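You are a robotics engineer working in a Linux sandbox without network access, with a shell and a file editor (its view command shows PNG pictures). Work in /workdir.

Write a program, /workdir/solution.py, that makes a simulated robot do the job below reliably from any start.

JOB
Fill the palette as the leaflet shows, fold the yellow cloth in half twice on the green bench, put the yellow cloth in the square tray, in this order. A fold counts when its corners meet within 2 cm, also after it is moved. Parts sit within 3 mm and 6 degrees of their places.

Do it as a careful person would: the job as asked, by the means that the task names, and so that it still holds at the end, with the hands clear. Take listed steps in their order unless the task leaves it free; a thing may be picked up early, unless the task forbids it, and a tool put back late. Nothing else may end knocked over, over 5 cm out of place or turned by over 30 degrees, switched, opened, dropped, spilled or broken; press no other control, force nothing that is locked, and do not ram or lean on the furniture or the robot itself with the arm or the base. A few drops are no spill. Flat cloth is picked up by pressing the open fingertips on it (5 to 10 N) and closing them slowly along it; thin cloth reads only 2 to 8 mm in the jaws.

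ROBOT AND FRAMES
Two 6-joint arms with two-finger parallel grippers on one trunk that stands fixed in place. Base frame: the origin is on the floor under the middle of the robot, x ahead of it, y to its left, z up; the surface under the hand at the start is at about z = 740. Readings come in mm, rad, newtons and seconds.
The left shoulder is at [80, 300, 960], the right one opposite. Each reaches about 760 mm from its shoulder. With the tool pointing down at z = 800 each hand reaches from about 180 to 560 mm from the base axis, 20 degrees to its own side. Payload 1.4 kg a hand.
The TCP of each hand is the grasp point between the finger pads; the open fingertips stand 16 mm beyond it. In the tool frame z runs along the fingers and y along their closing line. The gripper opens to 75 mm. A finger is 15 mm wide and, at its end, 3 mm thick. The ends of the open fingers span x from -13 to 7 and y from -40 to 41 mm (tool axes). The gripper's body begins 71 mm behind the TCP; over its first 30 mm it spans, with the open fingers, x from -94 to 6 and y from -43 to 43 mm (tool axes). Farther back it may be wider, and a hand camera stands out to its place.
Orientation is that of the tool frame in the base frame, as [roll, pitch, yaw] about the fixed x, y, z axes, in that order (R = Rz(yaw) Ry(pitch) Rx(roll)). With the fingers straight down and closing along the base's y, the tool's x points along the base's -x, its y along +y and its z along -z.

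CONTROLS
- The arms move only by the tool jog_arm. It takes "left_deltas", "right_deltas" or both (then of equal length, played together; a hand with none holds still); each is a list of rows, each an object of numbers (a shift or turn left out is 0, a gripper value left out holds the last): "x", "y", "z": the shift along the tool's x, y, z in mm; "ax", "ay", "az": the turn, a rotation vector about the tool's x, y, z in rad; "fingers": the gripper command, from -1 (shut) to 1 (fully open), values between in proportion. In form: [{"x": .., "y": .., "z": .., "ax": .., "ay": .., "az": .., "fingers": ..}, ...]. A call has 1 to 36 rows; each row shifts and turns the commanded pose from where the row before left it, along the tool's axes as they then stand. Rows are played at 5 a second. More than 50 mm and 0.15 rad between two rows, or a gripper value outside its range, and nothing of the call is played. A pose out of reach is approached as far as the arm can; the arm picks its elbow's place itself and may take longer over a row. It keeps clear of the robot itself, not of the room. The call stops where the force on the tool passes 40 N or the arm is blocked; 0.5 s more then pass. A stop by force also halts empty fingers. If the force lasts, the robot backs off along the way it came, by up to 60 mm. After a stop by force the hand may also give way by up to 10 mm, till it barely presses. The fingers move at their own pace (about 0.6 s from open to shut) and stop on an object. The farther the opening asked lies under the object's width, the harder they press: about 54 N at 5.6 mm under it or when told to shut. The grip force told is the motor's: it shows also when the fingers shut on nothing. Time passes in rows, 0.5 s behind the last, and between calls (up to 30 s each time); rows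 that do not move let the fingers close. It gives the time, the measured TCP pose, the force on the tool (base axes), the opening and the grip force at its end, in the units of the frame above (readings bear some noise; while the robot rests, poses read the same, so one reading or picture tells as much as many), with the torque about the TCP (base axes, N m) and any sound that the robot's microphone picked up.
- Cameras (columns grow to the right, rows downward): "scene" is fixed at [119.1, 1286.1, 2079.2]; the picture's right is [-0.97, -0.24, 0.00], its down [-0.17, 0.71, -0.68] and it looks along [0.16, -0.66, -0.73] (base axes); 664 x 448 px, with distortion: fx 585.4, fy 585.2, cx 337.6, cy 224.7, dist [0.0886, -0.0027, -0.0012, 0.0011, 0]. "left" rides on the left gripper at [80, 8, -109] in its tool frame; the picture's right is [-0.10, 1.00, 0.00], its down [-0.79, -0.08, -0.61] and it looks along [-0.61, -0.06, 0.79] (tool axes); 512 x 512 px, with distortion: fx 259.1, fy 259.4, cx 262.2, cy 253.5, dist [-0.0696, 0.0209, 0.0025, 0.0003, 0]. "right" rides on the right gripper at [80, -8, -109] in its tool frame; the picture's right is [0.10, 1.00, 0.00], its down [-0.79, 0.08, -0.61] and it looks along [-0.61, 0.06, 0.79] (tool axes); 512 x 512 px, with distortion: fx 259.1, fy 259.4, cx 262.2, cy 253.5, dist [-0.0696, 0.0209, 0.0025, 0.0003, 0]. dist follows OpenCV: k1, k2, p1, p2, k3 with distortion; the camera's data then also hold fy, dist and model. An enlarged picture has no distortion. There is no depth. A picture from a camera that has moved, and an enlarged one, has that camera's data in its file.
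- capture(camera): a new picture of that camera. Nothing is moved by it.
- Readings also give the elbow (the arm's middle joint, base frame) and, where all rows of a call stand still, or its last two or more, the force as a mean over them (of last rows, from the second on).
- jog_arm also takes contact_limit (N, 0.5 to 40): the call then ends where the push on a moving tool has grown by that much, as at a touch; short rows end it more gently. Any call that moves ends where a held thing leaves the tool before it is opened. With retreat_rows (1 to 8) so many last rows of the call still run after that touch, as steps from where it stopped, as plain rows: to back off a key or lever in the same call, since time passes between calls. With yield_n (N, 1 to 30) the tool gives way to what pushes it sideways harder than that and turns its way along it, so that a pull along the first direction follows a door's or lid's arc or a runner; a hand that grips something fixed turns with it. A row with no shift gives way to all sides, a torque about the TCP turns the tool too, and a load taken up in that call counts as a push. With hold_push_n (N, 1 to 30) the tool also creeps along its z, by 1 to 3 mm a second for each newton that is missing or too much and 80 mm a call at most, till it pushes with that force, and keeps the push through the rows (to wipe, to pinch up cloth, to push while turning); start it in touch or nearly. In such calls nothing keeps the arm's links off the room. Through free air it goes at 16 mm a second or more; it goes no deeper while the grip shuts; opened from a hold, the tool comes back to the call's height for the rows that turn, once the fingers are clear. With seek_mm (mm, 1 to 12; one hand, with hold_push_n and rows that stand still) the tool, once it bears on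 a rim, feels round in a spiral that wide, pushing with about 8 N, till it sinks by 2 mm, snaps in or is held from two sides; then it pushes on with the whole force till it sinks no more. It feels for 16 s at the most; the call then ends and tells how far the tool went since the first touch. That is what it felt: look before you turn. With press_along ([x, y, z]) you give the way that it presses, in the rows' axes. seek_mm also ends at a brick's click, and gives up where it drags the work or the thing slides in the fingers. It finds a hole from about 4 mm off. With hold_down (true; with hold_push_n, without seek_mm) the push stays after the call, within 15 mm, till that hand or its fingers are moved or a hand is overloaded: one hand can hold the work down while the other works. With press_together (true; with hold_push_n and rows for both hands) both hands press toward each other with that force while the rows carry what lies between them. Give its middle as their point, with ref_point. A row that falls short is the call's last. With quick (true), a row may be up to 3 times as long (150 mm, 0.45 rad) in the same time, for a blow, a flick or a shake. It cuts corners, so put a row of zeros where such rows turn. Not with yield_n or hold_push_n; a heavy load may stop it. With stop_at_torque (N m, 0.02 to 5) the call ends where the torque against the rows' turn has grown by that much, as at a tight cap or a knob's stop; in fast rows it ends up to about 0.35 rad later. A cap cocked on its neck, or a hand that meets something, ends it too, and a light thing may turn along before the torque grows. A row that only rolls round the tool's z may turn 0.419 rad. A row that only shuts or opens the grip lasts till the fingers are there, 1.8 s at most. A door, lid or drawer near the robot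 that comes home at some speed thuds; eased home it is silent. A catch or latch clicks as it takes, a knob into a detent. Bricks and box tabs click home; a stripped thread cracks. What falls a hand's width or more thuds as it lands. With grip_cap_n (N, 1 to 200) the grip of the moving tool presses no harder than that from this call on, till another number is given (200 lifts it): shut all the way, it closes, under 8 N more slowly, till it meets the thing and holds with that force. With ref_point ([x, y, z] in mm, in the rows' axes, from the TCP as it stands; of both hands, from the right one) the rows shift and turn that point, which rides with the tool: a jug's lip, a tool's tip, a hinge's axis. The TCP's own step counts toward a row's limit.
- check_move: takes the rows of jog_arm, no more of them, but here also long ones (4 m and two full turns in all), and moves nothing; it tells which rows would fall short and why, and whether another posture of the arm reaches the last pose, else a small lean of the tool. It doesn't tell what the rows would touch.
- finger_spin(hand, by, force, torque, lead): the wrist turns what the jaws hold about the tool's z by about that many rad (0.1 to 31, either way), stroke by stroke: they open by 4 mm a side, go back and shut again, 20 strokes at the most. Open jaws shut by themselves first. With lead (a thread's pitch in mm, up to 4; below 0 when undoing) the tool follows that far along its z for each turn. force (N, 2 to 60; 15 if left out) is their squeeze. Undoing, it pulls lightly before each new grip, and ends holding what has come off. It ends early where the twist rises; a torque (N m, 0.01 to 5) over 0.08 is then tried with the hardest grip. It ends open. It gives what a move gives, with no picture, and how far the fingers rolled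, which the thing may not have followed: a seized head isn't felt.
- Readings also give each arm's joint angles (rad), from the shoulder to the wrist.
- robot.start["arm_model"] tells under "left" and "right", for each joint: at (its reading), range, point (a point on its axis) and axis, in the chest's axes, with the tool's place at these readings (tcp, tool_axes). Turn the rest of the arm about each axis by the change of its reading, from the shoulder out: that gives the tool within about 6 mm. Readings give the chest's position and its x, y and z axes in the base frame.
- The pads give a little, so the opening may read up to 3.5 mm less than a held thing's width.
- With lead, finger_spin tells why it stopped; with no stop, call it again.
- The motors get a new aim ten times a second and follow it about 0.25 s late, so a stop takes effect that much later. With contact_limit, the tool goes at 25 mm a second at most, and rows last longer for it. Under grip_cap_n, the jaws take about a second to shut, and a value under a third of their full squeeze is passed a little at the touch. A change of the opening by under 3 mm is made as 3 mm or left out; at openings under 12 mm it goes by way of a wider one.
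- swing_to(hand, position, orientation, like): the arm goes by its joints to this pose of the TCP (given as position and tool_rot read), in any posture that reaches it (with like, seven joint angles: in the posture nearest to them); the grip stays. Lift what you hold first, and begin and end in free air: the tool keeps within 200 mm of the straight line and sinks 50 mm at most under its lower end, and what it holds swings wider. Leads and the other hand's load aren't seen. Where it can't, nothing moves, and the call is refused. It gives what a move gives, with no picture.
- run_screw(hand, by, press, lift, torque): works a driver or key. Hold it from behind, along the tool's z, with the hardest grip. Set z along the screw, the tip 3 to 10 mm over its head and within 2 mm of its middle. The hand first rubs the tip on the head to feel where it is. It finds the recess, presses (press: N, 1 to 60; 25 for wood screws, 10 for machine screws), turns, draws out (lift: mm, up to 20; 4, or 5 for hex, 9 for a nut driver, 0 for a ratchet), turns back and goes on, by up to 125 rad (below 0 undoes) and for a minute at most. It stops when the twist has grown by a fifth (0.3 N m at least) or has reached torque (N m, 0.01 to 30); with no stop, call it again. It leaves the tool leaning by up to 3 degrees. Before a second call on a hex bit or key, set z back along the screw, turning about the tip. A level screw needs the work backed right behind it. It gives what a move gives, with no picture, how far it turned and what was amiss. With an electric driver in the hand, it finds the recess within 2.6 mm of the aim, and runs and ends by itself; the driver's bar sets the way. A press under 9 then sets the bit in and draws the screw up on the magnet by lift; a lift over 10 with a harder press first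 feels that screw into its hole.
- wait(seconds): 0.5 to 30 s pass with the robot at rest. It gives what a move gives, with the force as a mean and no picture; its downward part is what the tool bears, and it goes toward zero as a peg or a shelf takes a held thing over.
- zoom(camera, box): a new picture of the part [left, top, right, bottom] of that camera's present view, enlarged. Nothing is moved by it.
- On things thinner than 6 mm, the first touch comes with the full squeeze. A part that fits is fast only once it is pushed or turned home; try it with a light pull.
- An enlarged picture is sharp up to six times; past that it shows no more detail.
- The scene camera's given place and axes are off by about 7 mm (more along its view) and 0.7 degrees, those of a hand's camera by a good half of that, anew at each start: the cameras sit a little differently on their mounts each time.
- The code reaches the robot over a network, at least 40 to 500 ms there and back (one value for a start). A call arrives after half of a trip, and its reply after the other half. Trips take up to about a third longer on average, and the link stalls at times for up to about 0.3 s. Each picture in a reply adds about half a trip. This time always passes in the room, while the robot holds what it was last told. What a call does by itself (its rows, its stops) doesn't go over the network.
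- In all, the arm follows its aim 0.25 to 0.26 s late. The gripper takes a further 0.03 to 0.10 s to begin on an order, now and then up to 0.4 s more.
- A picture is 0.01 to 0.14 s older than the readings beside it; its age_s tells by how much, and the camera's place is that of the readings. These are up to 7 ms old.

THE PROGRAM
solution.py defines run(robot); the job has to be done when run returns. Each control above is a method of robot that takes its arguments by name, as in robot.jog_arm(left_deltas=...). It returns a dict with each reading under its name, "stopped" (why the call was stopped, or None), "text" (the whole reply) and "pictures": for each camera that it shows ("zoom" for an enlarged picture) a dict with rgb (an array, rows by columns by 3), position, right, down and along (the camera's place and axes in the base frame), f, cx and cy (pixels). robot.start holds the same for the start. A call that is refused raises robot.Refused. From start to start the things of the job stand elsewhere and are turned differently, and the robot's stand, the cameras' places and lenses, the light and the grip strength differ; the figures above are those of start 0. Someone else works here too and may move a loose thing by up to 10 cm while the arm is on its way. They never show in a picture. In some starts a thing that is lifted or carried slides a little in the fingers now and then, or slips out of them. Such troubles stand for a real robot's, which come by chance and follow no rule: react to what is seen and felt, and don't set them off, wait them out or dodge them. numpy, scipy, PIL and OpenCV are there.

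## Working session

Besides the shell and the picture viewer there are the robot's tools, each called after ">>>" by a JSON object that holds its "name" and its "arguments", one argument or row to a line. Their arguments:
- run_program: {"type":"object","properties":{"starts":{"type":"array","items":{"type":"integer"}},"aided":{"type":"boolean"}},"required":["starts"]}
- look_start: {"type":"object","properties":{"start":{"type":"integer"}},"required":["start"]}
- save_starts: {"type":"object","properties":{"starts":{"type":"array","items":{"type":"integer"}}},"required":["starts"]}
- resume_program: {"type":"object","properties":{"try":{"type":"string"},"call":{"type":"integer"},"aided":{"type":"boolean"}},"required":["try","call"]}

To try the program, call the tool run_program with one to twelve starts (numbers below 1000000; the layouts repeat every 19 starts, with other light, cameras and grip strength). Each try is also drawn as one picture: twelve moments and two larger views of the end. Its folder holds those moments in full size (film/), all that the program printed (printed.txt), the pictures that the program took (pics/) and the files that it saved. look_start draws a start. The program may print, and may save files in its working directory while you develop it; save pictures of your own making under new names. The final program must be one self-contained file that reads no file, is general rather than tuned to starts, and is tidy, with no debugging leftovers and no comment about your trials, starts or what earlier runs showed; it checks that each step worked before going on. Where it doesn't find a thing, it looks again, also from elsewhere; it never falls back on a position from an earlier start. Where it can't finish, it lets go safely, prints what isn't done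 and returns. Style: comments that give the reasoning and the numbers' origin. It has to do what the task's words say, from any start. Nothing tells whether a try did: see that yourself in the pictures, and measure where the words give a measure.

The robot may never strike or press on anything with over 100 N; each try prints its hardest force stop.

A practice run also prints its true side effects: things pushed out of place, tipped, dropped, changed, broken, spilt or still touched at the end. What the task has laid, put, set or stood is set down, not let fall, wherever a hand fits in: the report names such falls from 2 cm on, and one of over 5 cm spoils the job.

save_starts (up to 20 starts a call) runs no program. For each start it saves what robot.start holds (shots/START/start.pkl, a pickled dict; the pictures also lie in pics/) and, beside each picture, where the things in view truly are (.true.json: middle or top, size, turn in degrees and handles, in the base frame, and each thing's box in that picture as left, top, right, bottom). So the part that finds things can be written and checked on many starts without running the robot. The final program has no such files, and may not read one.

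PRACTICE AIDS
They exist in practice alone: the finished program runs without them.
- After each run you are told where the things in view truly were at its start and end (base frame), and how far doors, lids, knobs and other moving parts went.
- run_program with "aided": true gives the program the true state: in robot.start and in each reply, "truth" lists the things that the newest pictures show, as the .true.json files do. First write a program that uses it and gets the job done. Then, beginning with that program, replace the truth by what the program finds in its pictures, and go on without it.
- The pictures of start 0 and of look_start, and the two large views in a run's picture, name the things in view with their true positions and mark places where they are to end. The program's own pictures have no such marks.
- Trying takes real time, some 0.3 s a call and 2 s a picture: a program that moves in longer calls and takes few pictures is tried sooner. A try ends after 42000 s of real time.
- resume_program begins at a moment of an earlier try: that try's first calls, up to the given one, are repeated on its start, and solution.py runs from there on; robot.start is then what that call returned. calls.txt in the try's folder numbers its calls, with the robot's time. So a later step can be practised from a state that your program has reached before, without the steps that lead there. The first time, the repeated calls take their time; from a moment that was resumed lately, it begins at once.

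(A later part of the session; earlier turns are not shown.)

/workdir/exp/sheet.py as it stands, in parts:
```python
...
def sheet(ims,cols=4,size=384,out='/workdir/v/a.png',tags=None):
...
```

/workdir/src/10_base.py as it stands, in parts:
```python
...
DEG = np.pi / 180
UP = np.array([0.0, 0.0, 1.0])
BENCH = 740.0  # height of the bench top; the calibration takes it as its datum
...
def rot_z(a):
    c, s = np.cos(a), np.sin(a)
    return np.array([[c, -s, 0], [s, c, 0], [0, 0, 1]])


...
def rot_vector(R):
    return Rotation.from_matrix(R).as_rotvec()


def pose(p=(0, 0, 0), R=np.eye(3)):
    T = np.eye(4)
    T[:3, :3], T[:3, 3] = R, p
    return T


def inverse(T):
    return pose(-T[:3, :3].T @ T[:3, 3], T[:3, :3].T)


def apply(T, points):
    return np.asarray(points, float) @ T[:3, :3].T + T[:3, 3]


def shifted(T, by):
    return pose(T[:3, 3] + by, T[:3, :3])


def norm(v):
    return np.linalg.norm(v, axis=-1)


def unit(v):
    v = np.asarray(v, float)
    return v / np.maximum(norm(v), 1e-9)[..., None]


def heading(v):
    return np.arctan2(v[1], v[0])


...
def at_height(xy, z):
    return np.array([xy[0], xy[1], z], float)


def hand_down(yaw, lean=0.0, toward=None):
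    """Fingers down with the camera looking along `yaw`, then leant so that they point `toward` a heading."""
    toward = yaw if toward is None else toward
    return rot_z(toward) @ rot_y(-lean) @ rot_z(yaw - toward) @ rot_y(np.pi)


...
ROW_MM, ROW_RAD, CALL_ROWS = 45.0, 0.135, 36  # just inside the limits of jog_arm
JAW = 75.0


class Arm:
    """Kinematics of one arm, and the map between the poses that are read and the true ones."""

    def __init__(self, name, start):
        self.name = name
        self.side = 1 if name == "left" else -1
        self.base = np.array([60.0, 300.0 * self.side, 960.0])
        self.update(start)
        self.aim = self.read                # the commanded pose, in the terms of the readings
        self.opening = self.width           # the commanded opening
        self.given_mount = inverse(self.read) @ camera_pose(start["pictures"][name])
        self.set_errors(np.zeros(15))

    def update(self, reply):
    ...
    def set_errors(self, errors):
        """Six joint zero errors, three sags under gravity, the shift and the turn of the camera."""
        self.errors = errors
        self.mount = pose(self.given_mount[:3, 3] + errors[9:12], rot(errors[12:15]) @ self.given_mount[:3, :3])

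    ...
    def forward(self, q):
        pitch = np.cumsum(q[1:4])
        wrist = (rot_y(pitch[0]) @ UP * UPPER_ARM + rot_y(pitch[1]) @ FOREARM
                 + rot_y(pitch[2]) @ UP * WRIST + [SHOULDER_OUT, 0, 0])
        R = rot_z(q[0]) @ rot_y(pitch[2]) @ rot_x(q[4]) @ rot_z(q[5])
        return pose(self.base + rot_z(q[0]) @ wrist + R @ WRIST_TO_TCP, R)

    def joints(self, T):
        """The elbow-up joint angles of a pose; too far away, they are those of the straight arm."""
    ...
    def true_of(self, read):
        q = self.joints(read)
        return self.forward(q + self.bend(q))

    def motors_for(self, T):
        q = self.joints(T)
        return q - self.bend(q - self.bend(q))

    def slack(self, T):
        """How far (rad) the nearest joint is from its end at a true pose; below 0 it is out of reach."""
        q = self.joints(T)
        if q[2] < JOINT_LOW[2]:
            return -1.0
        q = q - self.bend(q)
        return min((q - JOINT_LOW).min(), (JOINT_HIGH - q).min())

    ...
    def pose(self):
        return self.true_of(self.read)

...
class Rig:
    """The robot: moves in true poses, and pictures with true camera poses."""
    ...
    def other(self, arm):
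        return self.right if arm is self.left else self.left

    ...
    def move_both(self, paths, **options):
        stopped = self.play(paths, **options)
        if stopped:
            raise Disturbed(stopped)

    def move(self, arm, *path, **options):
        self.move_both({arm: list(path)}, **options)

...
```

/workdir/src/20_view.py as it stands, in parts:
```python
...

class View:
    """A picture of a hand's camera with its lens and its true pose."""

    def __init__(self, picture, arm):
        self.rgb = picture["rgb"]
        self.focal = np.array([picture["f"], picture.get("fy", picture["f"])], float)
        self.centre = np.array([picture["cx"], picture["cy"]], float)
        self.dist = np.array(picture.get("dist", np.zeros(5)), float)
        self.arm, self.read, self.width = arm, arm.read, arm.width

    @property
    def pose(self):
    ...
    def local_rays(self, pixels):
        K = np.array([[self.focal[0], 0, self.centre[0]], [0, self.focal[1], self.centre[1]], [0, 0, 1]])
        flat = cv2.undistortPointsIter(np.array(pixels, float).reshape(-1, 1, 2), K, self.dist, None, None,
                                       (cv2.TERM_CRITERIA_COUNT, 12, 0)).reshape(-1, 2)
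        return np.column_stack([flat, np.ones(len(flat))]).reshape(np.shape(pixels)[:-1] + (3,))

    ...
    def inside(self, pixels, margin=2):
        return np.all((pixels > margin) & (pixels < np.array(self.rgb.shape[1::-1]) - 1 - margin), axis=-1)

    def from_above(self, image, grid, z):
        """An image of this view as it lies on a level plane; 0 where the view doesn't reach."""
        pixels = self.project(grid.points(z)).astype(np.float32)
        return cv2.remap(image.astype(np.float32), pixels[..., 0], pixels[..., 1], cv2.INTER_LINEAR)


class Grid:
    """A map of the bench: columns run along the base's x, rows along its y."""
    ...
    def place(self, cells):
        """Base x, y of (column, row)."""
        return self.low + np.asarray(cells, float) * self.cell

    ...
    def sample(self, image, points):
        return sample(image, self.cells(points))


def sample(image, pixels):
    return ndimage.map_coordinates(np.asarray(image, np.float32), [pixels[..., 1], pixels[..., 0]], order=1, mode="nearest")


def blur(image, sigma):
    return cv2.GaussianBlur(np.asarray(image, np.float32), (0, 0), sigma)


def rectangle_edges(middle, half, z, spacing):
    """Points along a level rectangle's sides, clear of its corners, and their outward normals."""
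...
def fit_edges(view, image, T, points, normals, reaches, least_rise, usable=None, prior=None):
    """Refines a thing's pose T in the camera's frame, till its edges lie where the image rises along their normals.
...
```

View /workdir/v/a.png

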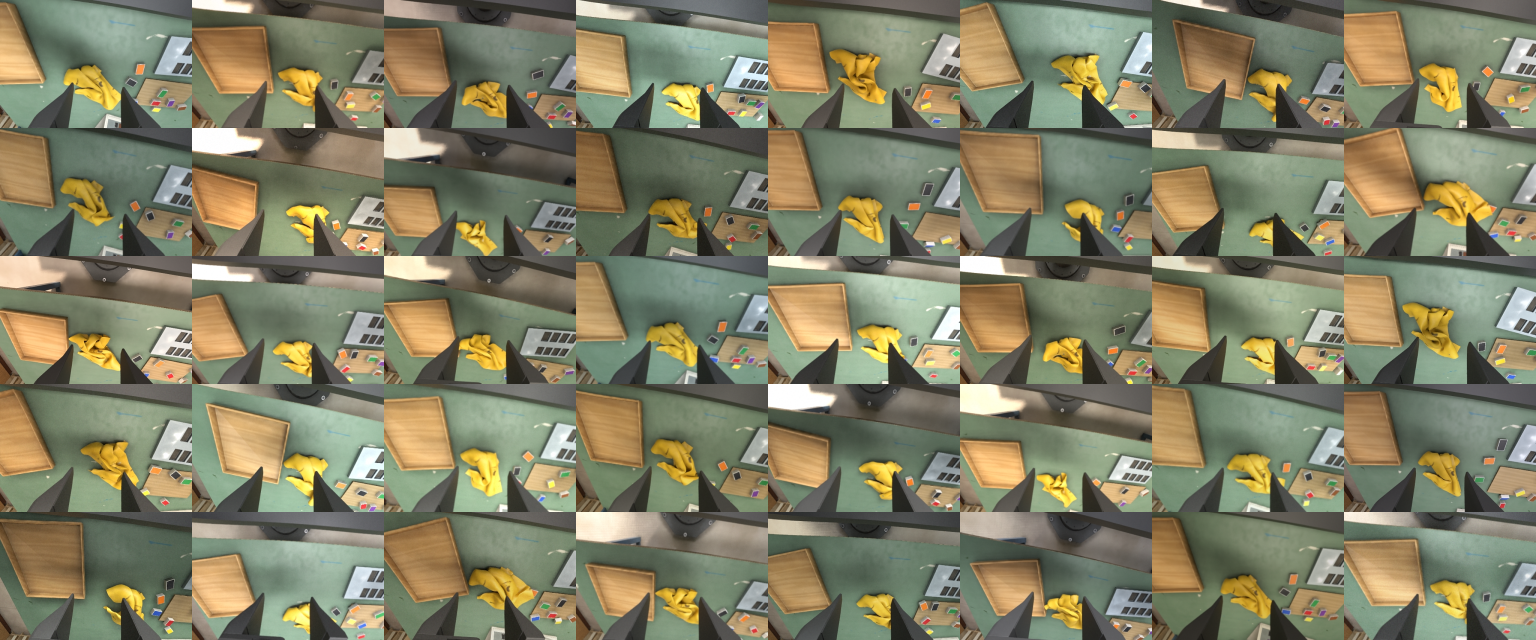

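```bash
cd /workdir; python3 - <<'E'
s=open('src/20_view.py').read()
s=s.replace('''        self.arm, self.read, self.width = arm, arm.read, arm.width
''','''        self.arm, self.read, self.width = arm, arm.read, arm.width
        self.colour = self.rgb * arm.white_balance
''')
s=s.replace('''    def from_above(self''','''    def silhouette(self, local, margin):
        """Mask of the convex hull of points in the camera's frame, grown by `margin` pixels."""
        mask = np.zeros(self.rgb.shape[:2], np.uint8)
        hull = cv2.convexHull(np.clip(self.pixels(local), -5000, 5000).round().astype(np.int32))
        cv2.fillConvexPoly(mask, hull, 1)
        cv2.polylines(mask, [hull], True, 1, max(1, int(round(2 * margin))))
        return mask > 0

    def clear_of_hand(self, margin=1.5):
        """Mask of the pixels that the camera's own hand doesn't hide; the margin is in mm."""
        to_camera = inverse(self.arm.mount)
        parts = [BODY_OUTLINE] + [(part + [0, self.width / 2, 0]) * [1, side, 1] for part in FINGER for side in (-1, 1)]
        return ~np.any([self.silhouette(apply(to_camera, part), margin * self.focal[0] / 140) for part in parts], axis=0)

    def from_above(self''')
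s=s.replace('''class View:''','''# A finger as two convex parts (tool axes, y from its pad outward), and the outline of the hand's
# body as its camera sees it; both measured on pictures of one hand taken by the other.
FINGER = [np.array([[6, 0, 16], [6, 2.5, 16], [-4, 0, 16], [-4, 2.5, 16], [8, 0, -10], [8, 6.5, -10],
                    [-25, 0, -10], [-25, 6.5, -10]], float),
          np.array([[8, 0, -10], [8, 6.5, -10], [-25, 0, -10], [-25, 6.5, -10], [10, 0, -68], [10, 30, -68],
                    [-85, 0, -68], [-85, 30, -68]], float)]
BODY_OUTLINE = np.array([[x, y, z] for x in (8, -90) for y in (-58, 58) for z in (-64, -115)], float)


class View:''')
s+='''

BENCH_GREEN = np.array([112.0, 145.0, 117.0])  # the bench's mean colour; all colour limits refer to this light


def bench_mask(colour):
    r, g, b = blur(colour, 1.0).transpose(2, 0, 1) + 1
    return (r / g > 0.62) & (r / g < 0.92) & (b / g > 0.66) & (b / g < 0.93) & (g > 45)


def balance_white(view):
    """Takes the camera's colour cast and brightness out, with the bench as the known colour."""
    r, g, b = blur(view.rgb, 1.5).transpose(2, 0, 1) + 1
    greenish = (g > 1.06 * r) & (g > 1.04 * b) & (g < 1.7 * r) & (g > 60) & view.clear_of_hand(5)
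    if greenish.sum() > 5000:
        view.arm.white_balance = (BENCH_GREEN / np.median(view.rgb[greenish], axis=0)).astype(np.float32)
        view.colour = view.rgb * view.arm.white_balance
'''
open('src/20_view.py','w').write(s)
s=open('src/10_base.py').read()
s=s.replace('''        self.set_errors(np.zeros(15))
''','''        self.white_balance = np.ones(3, np.float32)
        self.set_errors(USUAL_ERRORS)
''')
s=s.replace('''JAW = 75.0
''','''JAW = 75.0
# What the calibration expects of an arm (see Arm.set_errors), and the spread about it.
USUAL_ERRORS = np.r_[np.zeros(6), np.array([0.1, 0.1, 1.0]) * DEG, np.zeros(6)]
ERROR_SPREAD = np.r_[np.array([0.7, 0.6, 0.6, 1.0, 1.5, 3.0]) * DEG, np.full(3, 0.5 * DEG), np.full(3, 4.0), np.full(3, 0.4 * DEG)]
# Outermost points of a hand (tool axes): open fingertips, finger roots, body, camera, wrist motors.
HAND = np.array([[x, side * y, z] for side in (-1, 1) for x, y, z in
                 [(6, 40, 16), (-4, 40, 16), (10, 68, -68), (-94, 68, -68), (98, 22, -95), (98, 22, -130),
                  (-95, 45, -170), (5, 45, -170), (-95, 45, -280), (5, 45, -280)]], float)
''')
open('src/10_base.py','w').write(s)
E
cat > src/30_calib.py <<'E'


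# ------------------------------------------------------------------ the palette, and the calibration on it

# The palette's frame lies in the middle of its top, with x toward the mixing dishes. Its
# measures were taken from enlarged pictures; a well has 0.8 mm of play on each side of a pan.
PALETTE_HALF, PALETTE_TOP = (100.0, 60.0), BENCH + 16
WELL_HALF, WELL_DEPTH = (13.8, 19.8), 8.5
WELLS = np.array([[x, y, 0.0] for y in (32, -32) for x in (-77, -43, -9, 25)])
PAN = np.array([26.0, 38.0, 18.0])
CORNERS = np.array([[-1, -1], [1, -1], [1, 1], [-1, 1]], float)
PALETTE_CORNERS = np.column_stack([CORNERS * PALETTE_HALF, np.zeros(4)])


def box_points(size):
    """Corners of a box whose frame lies in the middle of its top."""
    return np.array([[*(corner * size[:2] / 2), z] for corner in CORNERS for z in (0, -size[2])])


def match_shape(image, grid, shape, reach, yaws):
    """Where a turned template fits a map best: mean agreement and pose. shape(x, y) gives its weights."""
    span = np.arange(-np.ceil(reach / grid.cell), np.ceil(reach / grid.cell) + 1) * grid.cell
    X, Y = np.meshgrid(span, span)
    best = (-np.inf, None)
    for yaw in yaws:
        weights = shape(X * np.cos(yaw) + Y * np.sin(yaw), Y * np.cos(yaw) - X * np.sin(yaw)).astype(np.float32)
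        score = cv2.filter2D(image.astype(np.float32), -1, weights, borderType=cv2.BORDER_CONSTANT) / np.abs(weights).sum()
        row, column = np.unravel_index(score.argmax(), score.shape)
        if score[row, column] > best[0]:
            best = (score[row, column], pose(at_height(grid.place([column, row]), 0), rot_z(yaw)))
    return best


def fit_palette(view, guess, filled=(), hidden=None, reach_mm=5.0):
    """The palette's pose in the camera's frame from its edges, or None; `filled` wells hold a pan."""
    T = inverse(view.pose) @ guess
    scale = view.focal[0] / norm(T[:3, 3])  # pixels a mm
    points, normals = rectangle_edges((0, 0), PALETTE_HALF, 0, 5)
    parts, usable = [(points, -normals)], view.clear_of_hand()
    for index, well in enumerate(WELLS):
        if index in filled:
            usable &= ~view.silhouette(apply(T, box_points(PAN * [1, 1, 0.55]) + well + UP * 10), 2 * scale)
        else:
            parts.append(rectangle_edges(well, WELL_HALF, 0, 3))
    if hidden is not None:
        usable &= ~hidden
    points, normals = (np.vstack(part) for part in zip(*parts))
    last = max(2.5, 1.2 * scale)
    reaches = np.geomspace(max(reach_mm * scale, last), last, 4)
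    # Blue tells the china best from both the green bench and the dark wells.
    T, found = fit_edges(view, blur(view.colour[..., 2], 0.7), T, points, normals, reaches, 12, usable,
                         prior=[8, 8, 8, 3 * DEG, 3 * DEG, 8 * DEG] if reach_mm > 4 else [4, 4, 2, 0.2 * DEG, 0.2 * DEG, 3 * DEG])
    pixels = view.pixels(apply(T, points))
    open_points = view.inside(pixels) & (sample(usable, pixels) > 0.99)
    return T if found.sum() >= max(25, 0.7 * open_points.sum()) else None


def search_palette(view, filled=()):
    """The palette's pose in the camera's frame, from anywhere in the picture, or None."""
    def shape(x, y):
        weights = np.where((abs(x) < PALETTE_HALF[0]) & (abs(y) < PALETTE_HALF[1]), 1.0,
                           -1.0 * ((abs(x) < PALETTE_HALF[0] + 10) & (abs(y) < PALETTE_HALF[1] + 10)))
        for index, well in enumerate(WELLS):
            weights[(abs(x - well[0]) < WELL_HALF[0]) & (abs(y - well[1]) < WELL_HALF[1])] = -1.0 * (index not in filled)
        return weights

    r, g, b = blur(view.colour, 0.8).transpose(2, 0, 1) + 1
    china = np.where((b > 105) & (b > 0.93 * g) & (b > 0.93 * r), 1.0, -1.0) * view.clear_of_hand()
    grid = Grid((100, -200), (800, 800), 3.0)
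    score, guess = match_shape(view.from_above(china, grid, PALETTE_TOP), grid, shape, 132, np.arange(0, 360, 4) * DEG)
    return fit_palette(view, shifted(guess, UP * PALETTE_TOP), filled, reach_mm=7) if score > 0.4 else None


def fingertips(rig, arm):
    """Rays (camera frame, at depth 1) to the two fingertips, by the side they are on; missing if unclear."""
    wide = View(rig.robot.start["pictures"][arm.name], arm)
    tips = {side: apply(inverse(arm.mount), TIP + [0, side * (arm.width / 2 + 1), 0]) for side in (-1, 1)}
    middle = wide.pixels((tips[1] + tips[-1]) / 2)
    view = rig.look(arm, [*(middle - 100), *(middle + 100)])
    bright, rays = blur(view.colour.max(2), 1.0), {}
    for side, tip in tips.items():
        # The camera may sit up to 9 mm off, so the window is that large.
        column, row = view.pixels(tip).round().astype(int)
        half = int(10 * view.focal[0] / tip[2])
        left, top = max(column - half, 0), max(row - half, 0)
        window = bright[top:row + 2 * half, left:column + half]
        dark, light = np.percentile(window[-half:], 20), np.median(window[:half // 4])
        labels, count = ndimage.label(window < (dark + light) / 2)
        finger = labels == np.bincount(labels[-1], minlength=2)[1:].argmax() + 1
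        rows, columns = np.nonzero(finger)
        if light > 1.3 * dark and count and rows.min() > 1:
            end = rows <= rows.min() + view.focal[0] / tip[2] * 0.7
            rays[side] = view.local_rays([left + columns[end].mean(), top + rows.min() - 0.5])
    return rays


TIP = np.array([5.5, 0, 16.0])  # the corner of a fingertip that ends its outline in the hand's camera


def hand_is_clear(arm, T, floor, margin=0.08):
    """Whether the arm reaches T with all of the hand above `floor` and clear of the robot's chest plate."""
    points = apply(T, HAND)
    by_chest = (points[:, 0] < 150) & (points[:, 2] < 950)
    return arm.slack(T) > margin and points[:, 2].min() > floor and not by_chest.any()


def camera_on(arm, R, target, distance, ray=(0.0, -0.42)):
    """The TCP pose, turned as R, whose camera has `target` at that distance along a ray (x, y at depth 1)."""
    return pose(target - R @ apply(arm.mount, unit([*ray, 1]) * distance), R)


def calibration_poses(arm, palette, count):
    """Poses that see all the palette and, together, tell most about the arm's errors."""
    rng = np.random.default_rng(0)
    errors, candidates = arm.errors, []
    toward_palette = heading(palette[:3, 3] - arm.base)
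    for _ in range(4000):
        R = hand_down(toward_palette + rng.uniform(-1.7, 1.7), rng.uniform(0, 0.9), rng.uniform(-np.pi, np.pi))
        T = camera_on(arm, R, palette[:3, 3], rng.uniform(220, 400), (rng.uniform(-0.5, 0.5), rng.uniform(-0.6, -0.35)))
        seen = apply(inverse(T @ arm.mount) @ palette, PALETTE_CORNERS)
        rays = seen[:, :2] / seen[:, 2:]
        steep = unit(apply(T, arm.mount[:3, 3]) - palette[:3, 3])[2] > 0.6
        if (steep and np.abs(rays).max() < 0.92 and rays[:, 1].max() < -0.16 and hand_is_clear(arm, T, BENCH + 100, 0.15)
                and apply(T, HAND)[:, 0].max() < palette[0, 3] + 300):
            read = arm.forward(arm.motors_for(T))
            seen_as = inverse(arm.true_of(read) @ arm.mount) @ palette
            slopes = []
            for change in np.diag(ERROR_SPREAD) * 0.01:
                arm.set_errors(errors + change)
                slopes.append(sighting_miss(arm, read, palette, seen_as) / 0.01)
            arm.set_errors(errors)
            slopes += [sighting_miss(arm, read, moved_palette(palette, change), seen_as) / 0.01
                       for change in np.diag(PALETTE_SPREAD) * 0.01]
            candidates.append((T, np.array(slopes) @ np.array(slopes).T))
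            if len(candidates) == 120:
                break
    known, chosen = np.eye(len(ERROR_SPREAD) + len(PALETTE_SPREAD)), []
    for _ in range(min(count, len(candidates))):
        T, gain = candidates.pop(int(np.argmax([np.linalg.slogdet(known + gain)[1] for _, gain in candidates])))
        known += gain
        chosen.append(T)
    return sorted(chosen, key=lambda T: arm.joints(T)[5])


PALETTE_SPREAD = np.array([30.0, 30.0, 1.0, 10 * DEG])


def moved_palette(palette, change):
    return pose(palette[:3, 3] + change[:3], rot_z(change[3]) @ palette[:3, :3])


def sighting_miss(arm, read, palette, seen_as):
    """How badly the model explains a sighting, in units of the joints' play (0.7 mm, 0.25 degrees)."""
    expected = inverse(arm.true_of(read) @ arm.mount) @ palette
    return np.r_[(expected[:3, 3] - seen_as[:3, 3]) / 0.7, rot_vector(expected[:3, :3].T @ seen_as[:3, :3]) / (0.25 * DEG)]


def lying_flat(T, z):
    return pose(at_height(T[:3, 3], z), rot_z(heading(T[:3, 0])))


def adjust(arms, sightings, tips):
    """Fits the arms' errors and the palette's pose to all sightings (view, palette in its frame)."""
    first = lying_flat(sightings[0][0].pose @ sightings[0][1], PALETTE_TOP)
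    size = len(ERROR_SPREAD)

    def misses(x):
        palette = moved_palette(first, x[-4:] * PALETTE_SPREAD)
        parts = []
        for index, arm in enumerate(arms):
            arm.set_errors(USUAL_ERRORS + x[index * size:(index + 1) * size] * ERROR_SPREAD)
            for side, ray in tips.get(arm, []):
                tip = apply(inverse(arm.mount), TIP + [0, side * (JAW / 2 + 1), 0])
                parts.append((tip - ray * tip[2])[:2] / 0.25)
        parts += [sighting_miss(view.arm, view.read, palette, seen_as) for view, seen_as in sightings]
        # Large misses count less, so that one wrong sighting can't bend the fit.
        data = np.concatenate(parts)
        return np.r_[data / (1 + (data / 3) ** 2) ** 0.25, x]

    x = least_squares(misses, np.zeros(size * len(arms) + 4), method="lm", xtol=1e-4, ftol=1e-5).x
    misses(x)
    return moved_palette(first, x[-4:] * PALETTE_SPREAD)
E
cat > exp/dev.py <<'E'


# ---- dev helpers
import pickle,time,os,traceback
np.set_printoptions(precision=1,suppress=True,linewidth=200)
LOG=[]; TAG=['']; TRUTH={}
class Spy:
    def __init__(s,robot): s.r=robot; s.start=robot.start; s.Refused=robot.Refused; s.time=robot.start.get('time',0); s.note(robot.start); s.last=robot.start
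    def note(s,r):
        for t in r.get('truth') or []:
            if 'centre' in t: TRUTH[t['name']]=t
        s.time=r.get('time',s.time); s.last=r
        if 'time' in r: s.reading=r
    def __getattr__(s,n):
        f=getattr(s.r,n)
        def g(**k):
            s.calls=s.__dict__.get('calls',0)+1
            r=f(**k); s.note(r); return r
        return g
_look=Rig.look
def look(self,arm,box=None):
    v=_look(self,arm,box)
    LOG.append(dict(cam=arm.name,tag=TAG[0],pic=dict(rgb=v.rgb,f=v.focal[0],fy=v.focal[1],cx=v.centre[0],cy=v.centre[1],dist=v.dist),read=v.read,width=v.width,errors=arm.errors.copy(),given=arm.given_mount,wb=arm.white_balance,
        truth={k:dict(t) for k,t in TRUTH.items()},time=self.robot.time,call=self.robot.__dict__.get('calls',0),poses={a.name:a.pose for a in self.arms},widths={a.name:a.width for a in self.arms}))
    v.index=len(LOG)-1
    return v
Rig.look=look
def save(**k): pickle.dump(LOG,open('log.pkl','wb')); pickle.dump(k,open('state.pkl','wb'))
def true_pose(name):
    t=TRUTH[name]; return pose(t['centre'],rot_z(t['yaw']*DEG))
E
cat > exp/e4.py <<'E'
def run(robot):
    t0=time.time(); robot=Spy(robot); rig=Rig(robot); L,R=rig.left,rig.right
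    park={a:pose([230,a.side*520,1000],hand_down(a.side*0.6)) for a in rig.arms}
    sightings=[];tips={}
    try:
        rig.move_both({R:[park[R]],L:[pose([310,330,1000],hand_down(0))]})
        TAG[0]='first'; v=rig.look(L); balance_white(v); s=search_palette(v); sightings.append((v,s)); pal=lying_flat(v.pose@s,PALETTE_TOP)
        for arm in (L,R):
            if arm is R: rig.move(L,park[L])
            rig.move(arm,pose([330,arm.side*60,940],hand_down(-arm.side*0.5)) if arm is R else pose([330,560,940],hand_down(0.5))); 
            TAG[0]='tips'; tips[arm]=list(fingertips(rig,arm).items())
            TAG[0]='cal'
            for T in calibration_poses(arm,pal,8):
                try: rig.move(arm,T)
                except Disturbed as e: print('disturbed',e,T[:3,3],robot.last['text'][:0],[ (k,v) for k,v in robot.last.items() if 'hand' in k])
                v=rig.look(arm); balance_white(v); s=search_palette(v)
                if s is None: print('none',v.index)
                else: sightings.append((v,s))
        pal=adjust(rig.arms,sightings,tips)
        for a in rig.arms: print(a.name,len(tips[a]),np.round(a.errors/np.r_[[DEG]*9,1,1,1,[DEG]*3],2).tolist())
        print('pal',pal[:3,3],heading(pal[:3,0])/DEG,'rms',np.std([sighting_miss(v.arm,v.read,pal,s) for v,s in sightings],0),time.time()-t0)
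        TAG[0]='tray'; rig.move(R,pose([330,-100,1000],hand_down(0))); rig.look(R)
        rig.move(R,pose([400,-100,1020],hand_down(0.3,0.35))); rig.look(R)
        rig.move(R,park[R])
        TAG[0]='survey'
        for p,yaw,lean in (([330,230,1000],0,0),([430,230,1000],0,.3),([430,420,1000],0,.3)):
            rig.move(L,pose(p,hand_down(yaw,lean))); rig.look(L)
        for n in sorted([n for n in TRUTH if 'paint' in n and 'pan' in n],key=lambda n:TRUTH[n]['centre'][1]):
            c=np.array(TRUTH[n]['centre']); TAG[0]=n[:-10]
            for lean in np.arange(0,.8,.1):
                h=heading(c-L.base); T=camera_on(L,hand_down(h,lean),c,215,(0.02,-0.3))
                if hand_is_clear(L,T,BENCH+45): break
            rig.move(L,T); rig.look(L,[267-80,176-80,267+80,176+80])
    finally:
        save(errors={a.name:a.errors for a in rig.arms},sight=[(v.index,s) for v,s in sightings],tips={a.name:t for a,t in tips.items()})
        print('real',time.time()-t0,t0)
E
cat > mk.sh <<'E'
#!/bin/sh
# dev build: sources + dev helpers + experiment
cd /workdir; cat src/[1-8]*.py exp/dev.py "$@" > solution.py; python3 -m py_compile solution.py
E
chmod +x mk.sh; ./mk.sh exp/e4.py; cat > exp/t1.py <<'E'
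import sys,time; sys.path.insert(0,'/workdir')
from solution import *
sys.path.insert(0,'/workdir/exp'); from sheet import sheet
ims=[]
for i in (0,3,5,7,8,9,15,16):
    st=pickle.load(open(f'shots/{i}/start.pkl','rb')); a=Arm('left',st); v=View(st['pictures']['left'],a); balance_white(v)
    t=time.time(); s=search_palette(v); print(i,None if s is None else (v.pose@s)[:3,3],time.time()-t)
    im=v.colour.clip(0,255).astype('u1')[:,:,::-1].copy(); m=v.clear_of_hand(); im[~m,2]+=60; ims.append(im)
sheet(ims[:4])
for side in ('left','right'):
  a=Arm(side,st)
  for p in ([255,243,756],[360,318,756],[255,420,756]):
    t=time.time(); P=calibration_poses(a,pose(p,rot_z(-1.57)),8); print(side,len(P),round(time.time()-t,1),*[T[:3,3].astype(int) for T in P])
E
python3 exp/t1.py
```

```text
0 [250.7 330.6 756.5] 0.5995073318481445
3 [319.  365.9 761.3] 0.6296389102935791
5 [240.7 336.8 756.4] 0.5623602867126465
7 [272.9 312.7 753.9] 0.5830593109130859
8 [261.  256.5 746.7] 0.6076929569244385
9 [342.8 341.3 759.3] 0.5781505107879639
15 [269.7 379.6 752.3] 0.5603773593902588
16 [354.1 303.1 747.8] 0.5211009979248047
left 8 1.2 [153 181 980] [271 102 903] [ 243  230 1029] [174 414 965] [267 311 880] [ 172  327 1017] [374 373 961] [256 368 920]
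left 8 1.1 [457 223 952] [204 286 945] [246 226 945] [275 176 974] [279 189 986] [ 377  393 1036] [298 463 907] [191 327 963]
left 8 1.2 [246 349 864] [216 255 964] [ 274  403 1028] [188 201 909] [317 477 878] [168 429 948] [260 585 969] [ 128  402 1000]
right 8 1.0 [354 174 995] [190 219 984] [218  24 942] [117 168 991] [345  87 976] [245   7 890] [211  83 975] [208  67 944]
right 8 0.8 [384 219 969] [282 124 911] [309 104 944] [243 178 944] [366 184 916] [372  99 882] [236 223 981] [238 185 961]
right 8 0.6 [282 277 977] [212 282 940] [229 198 940] [259 286 916] [292 201 878] [209 260 975] [216 206 930] [163 301 929]
```

View /workdir/v/a.png

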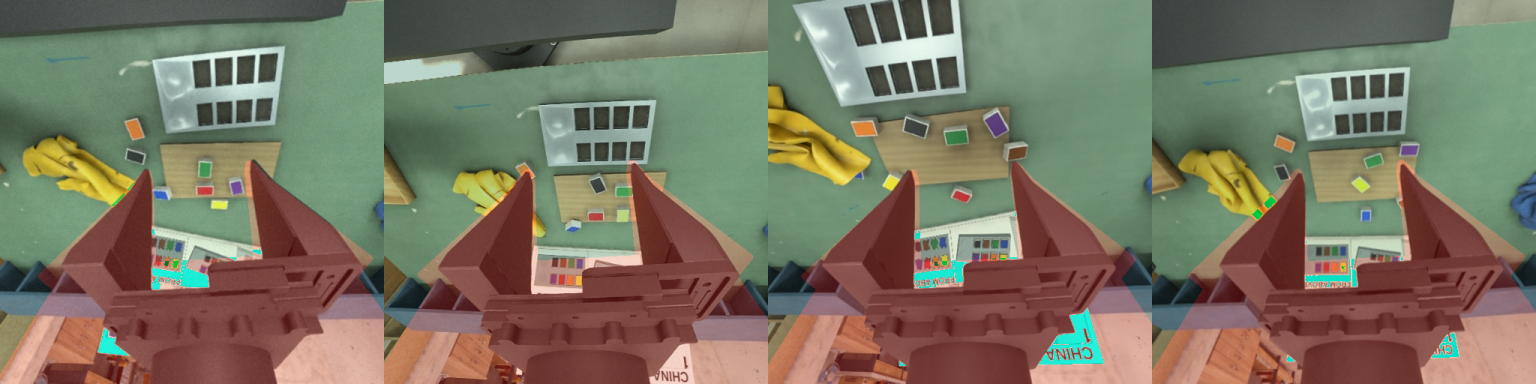

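```bash
cd /workdir; sed -i 's/for z in (-64, -115)/for z in (-72, -115)/; s/for x in (8, -90) for y in (-58, 58)/for x in (6, -85) for y in (-58, 58)/' src/20_view.py; sed -i 's/by_chest = (points\[:, 0\] < 150) & (points\[:, 2\] < 950)/by_chest = (points[:, 0] < 155) \& (points[:, 2] < 1100)/' src/30_calib.py; ./mk.sh exp/e4.py; python3 exp/t1.py | tail -6
```

```text
left 8 0.8 [271 102 903] [290 144 978] [270 205 945] [266 339 970] [323 371 918] [267 311 880] [376 356 994] [325 315 903]
left 8 1.1 [315 218 897] [457 223 952] [314 302 999] [294 116 944] [279 189 986] [353 500 941] [ 305  277 1028] [284 459 937]
left 8 0.8 [246 349 864] [ 335  337 1022] [275 219 923] [ 274  403 1028] [257 197 924] [317 477 878] [280 501 920] [263 527 967]
right 8 0.8 [272 145 969] [351 130 929] [292 213 992] [294  70 956] [345  87 976] [281  23 879] [265 112 932] [289 183 988]
right 8 0.7 [382 159 901] [311 179 938] [309 104 944] [271 208 969] [366 184 916] [308 115 937] [372  99 882] [295 108 927]
right 6 0.5 [282 277 977] [293 253 961] [244 235 974] [259 286 916] [282 215 898] [292 201 878]
```

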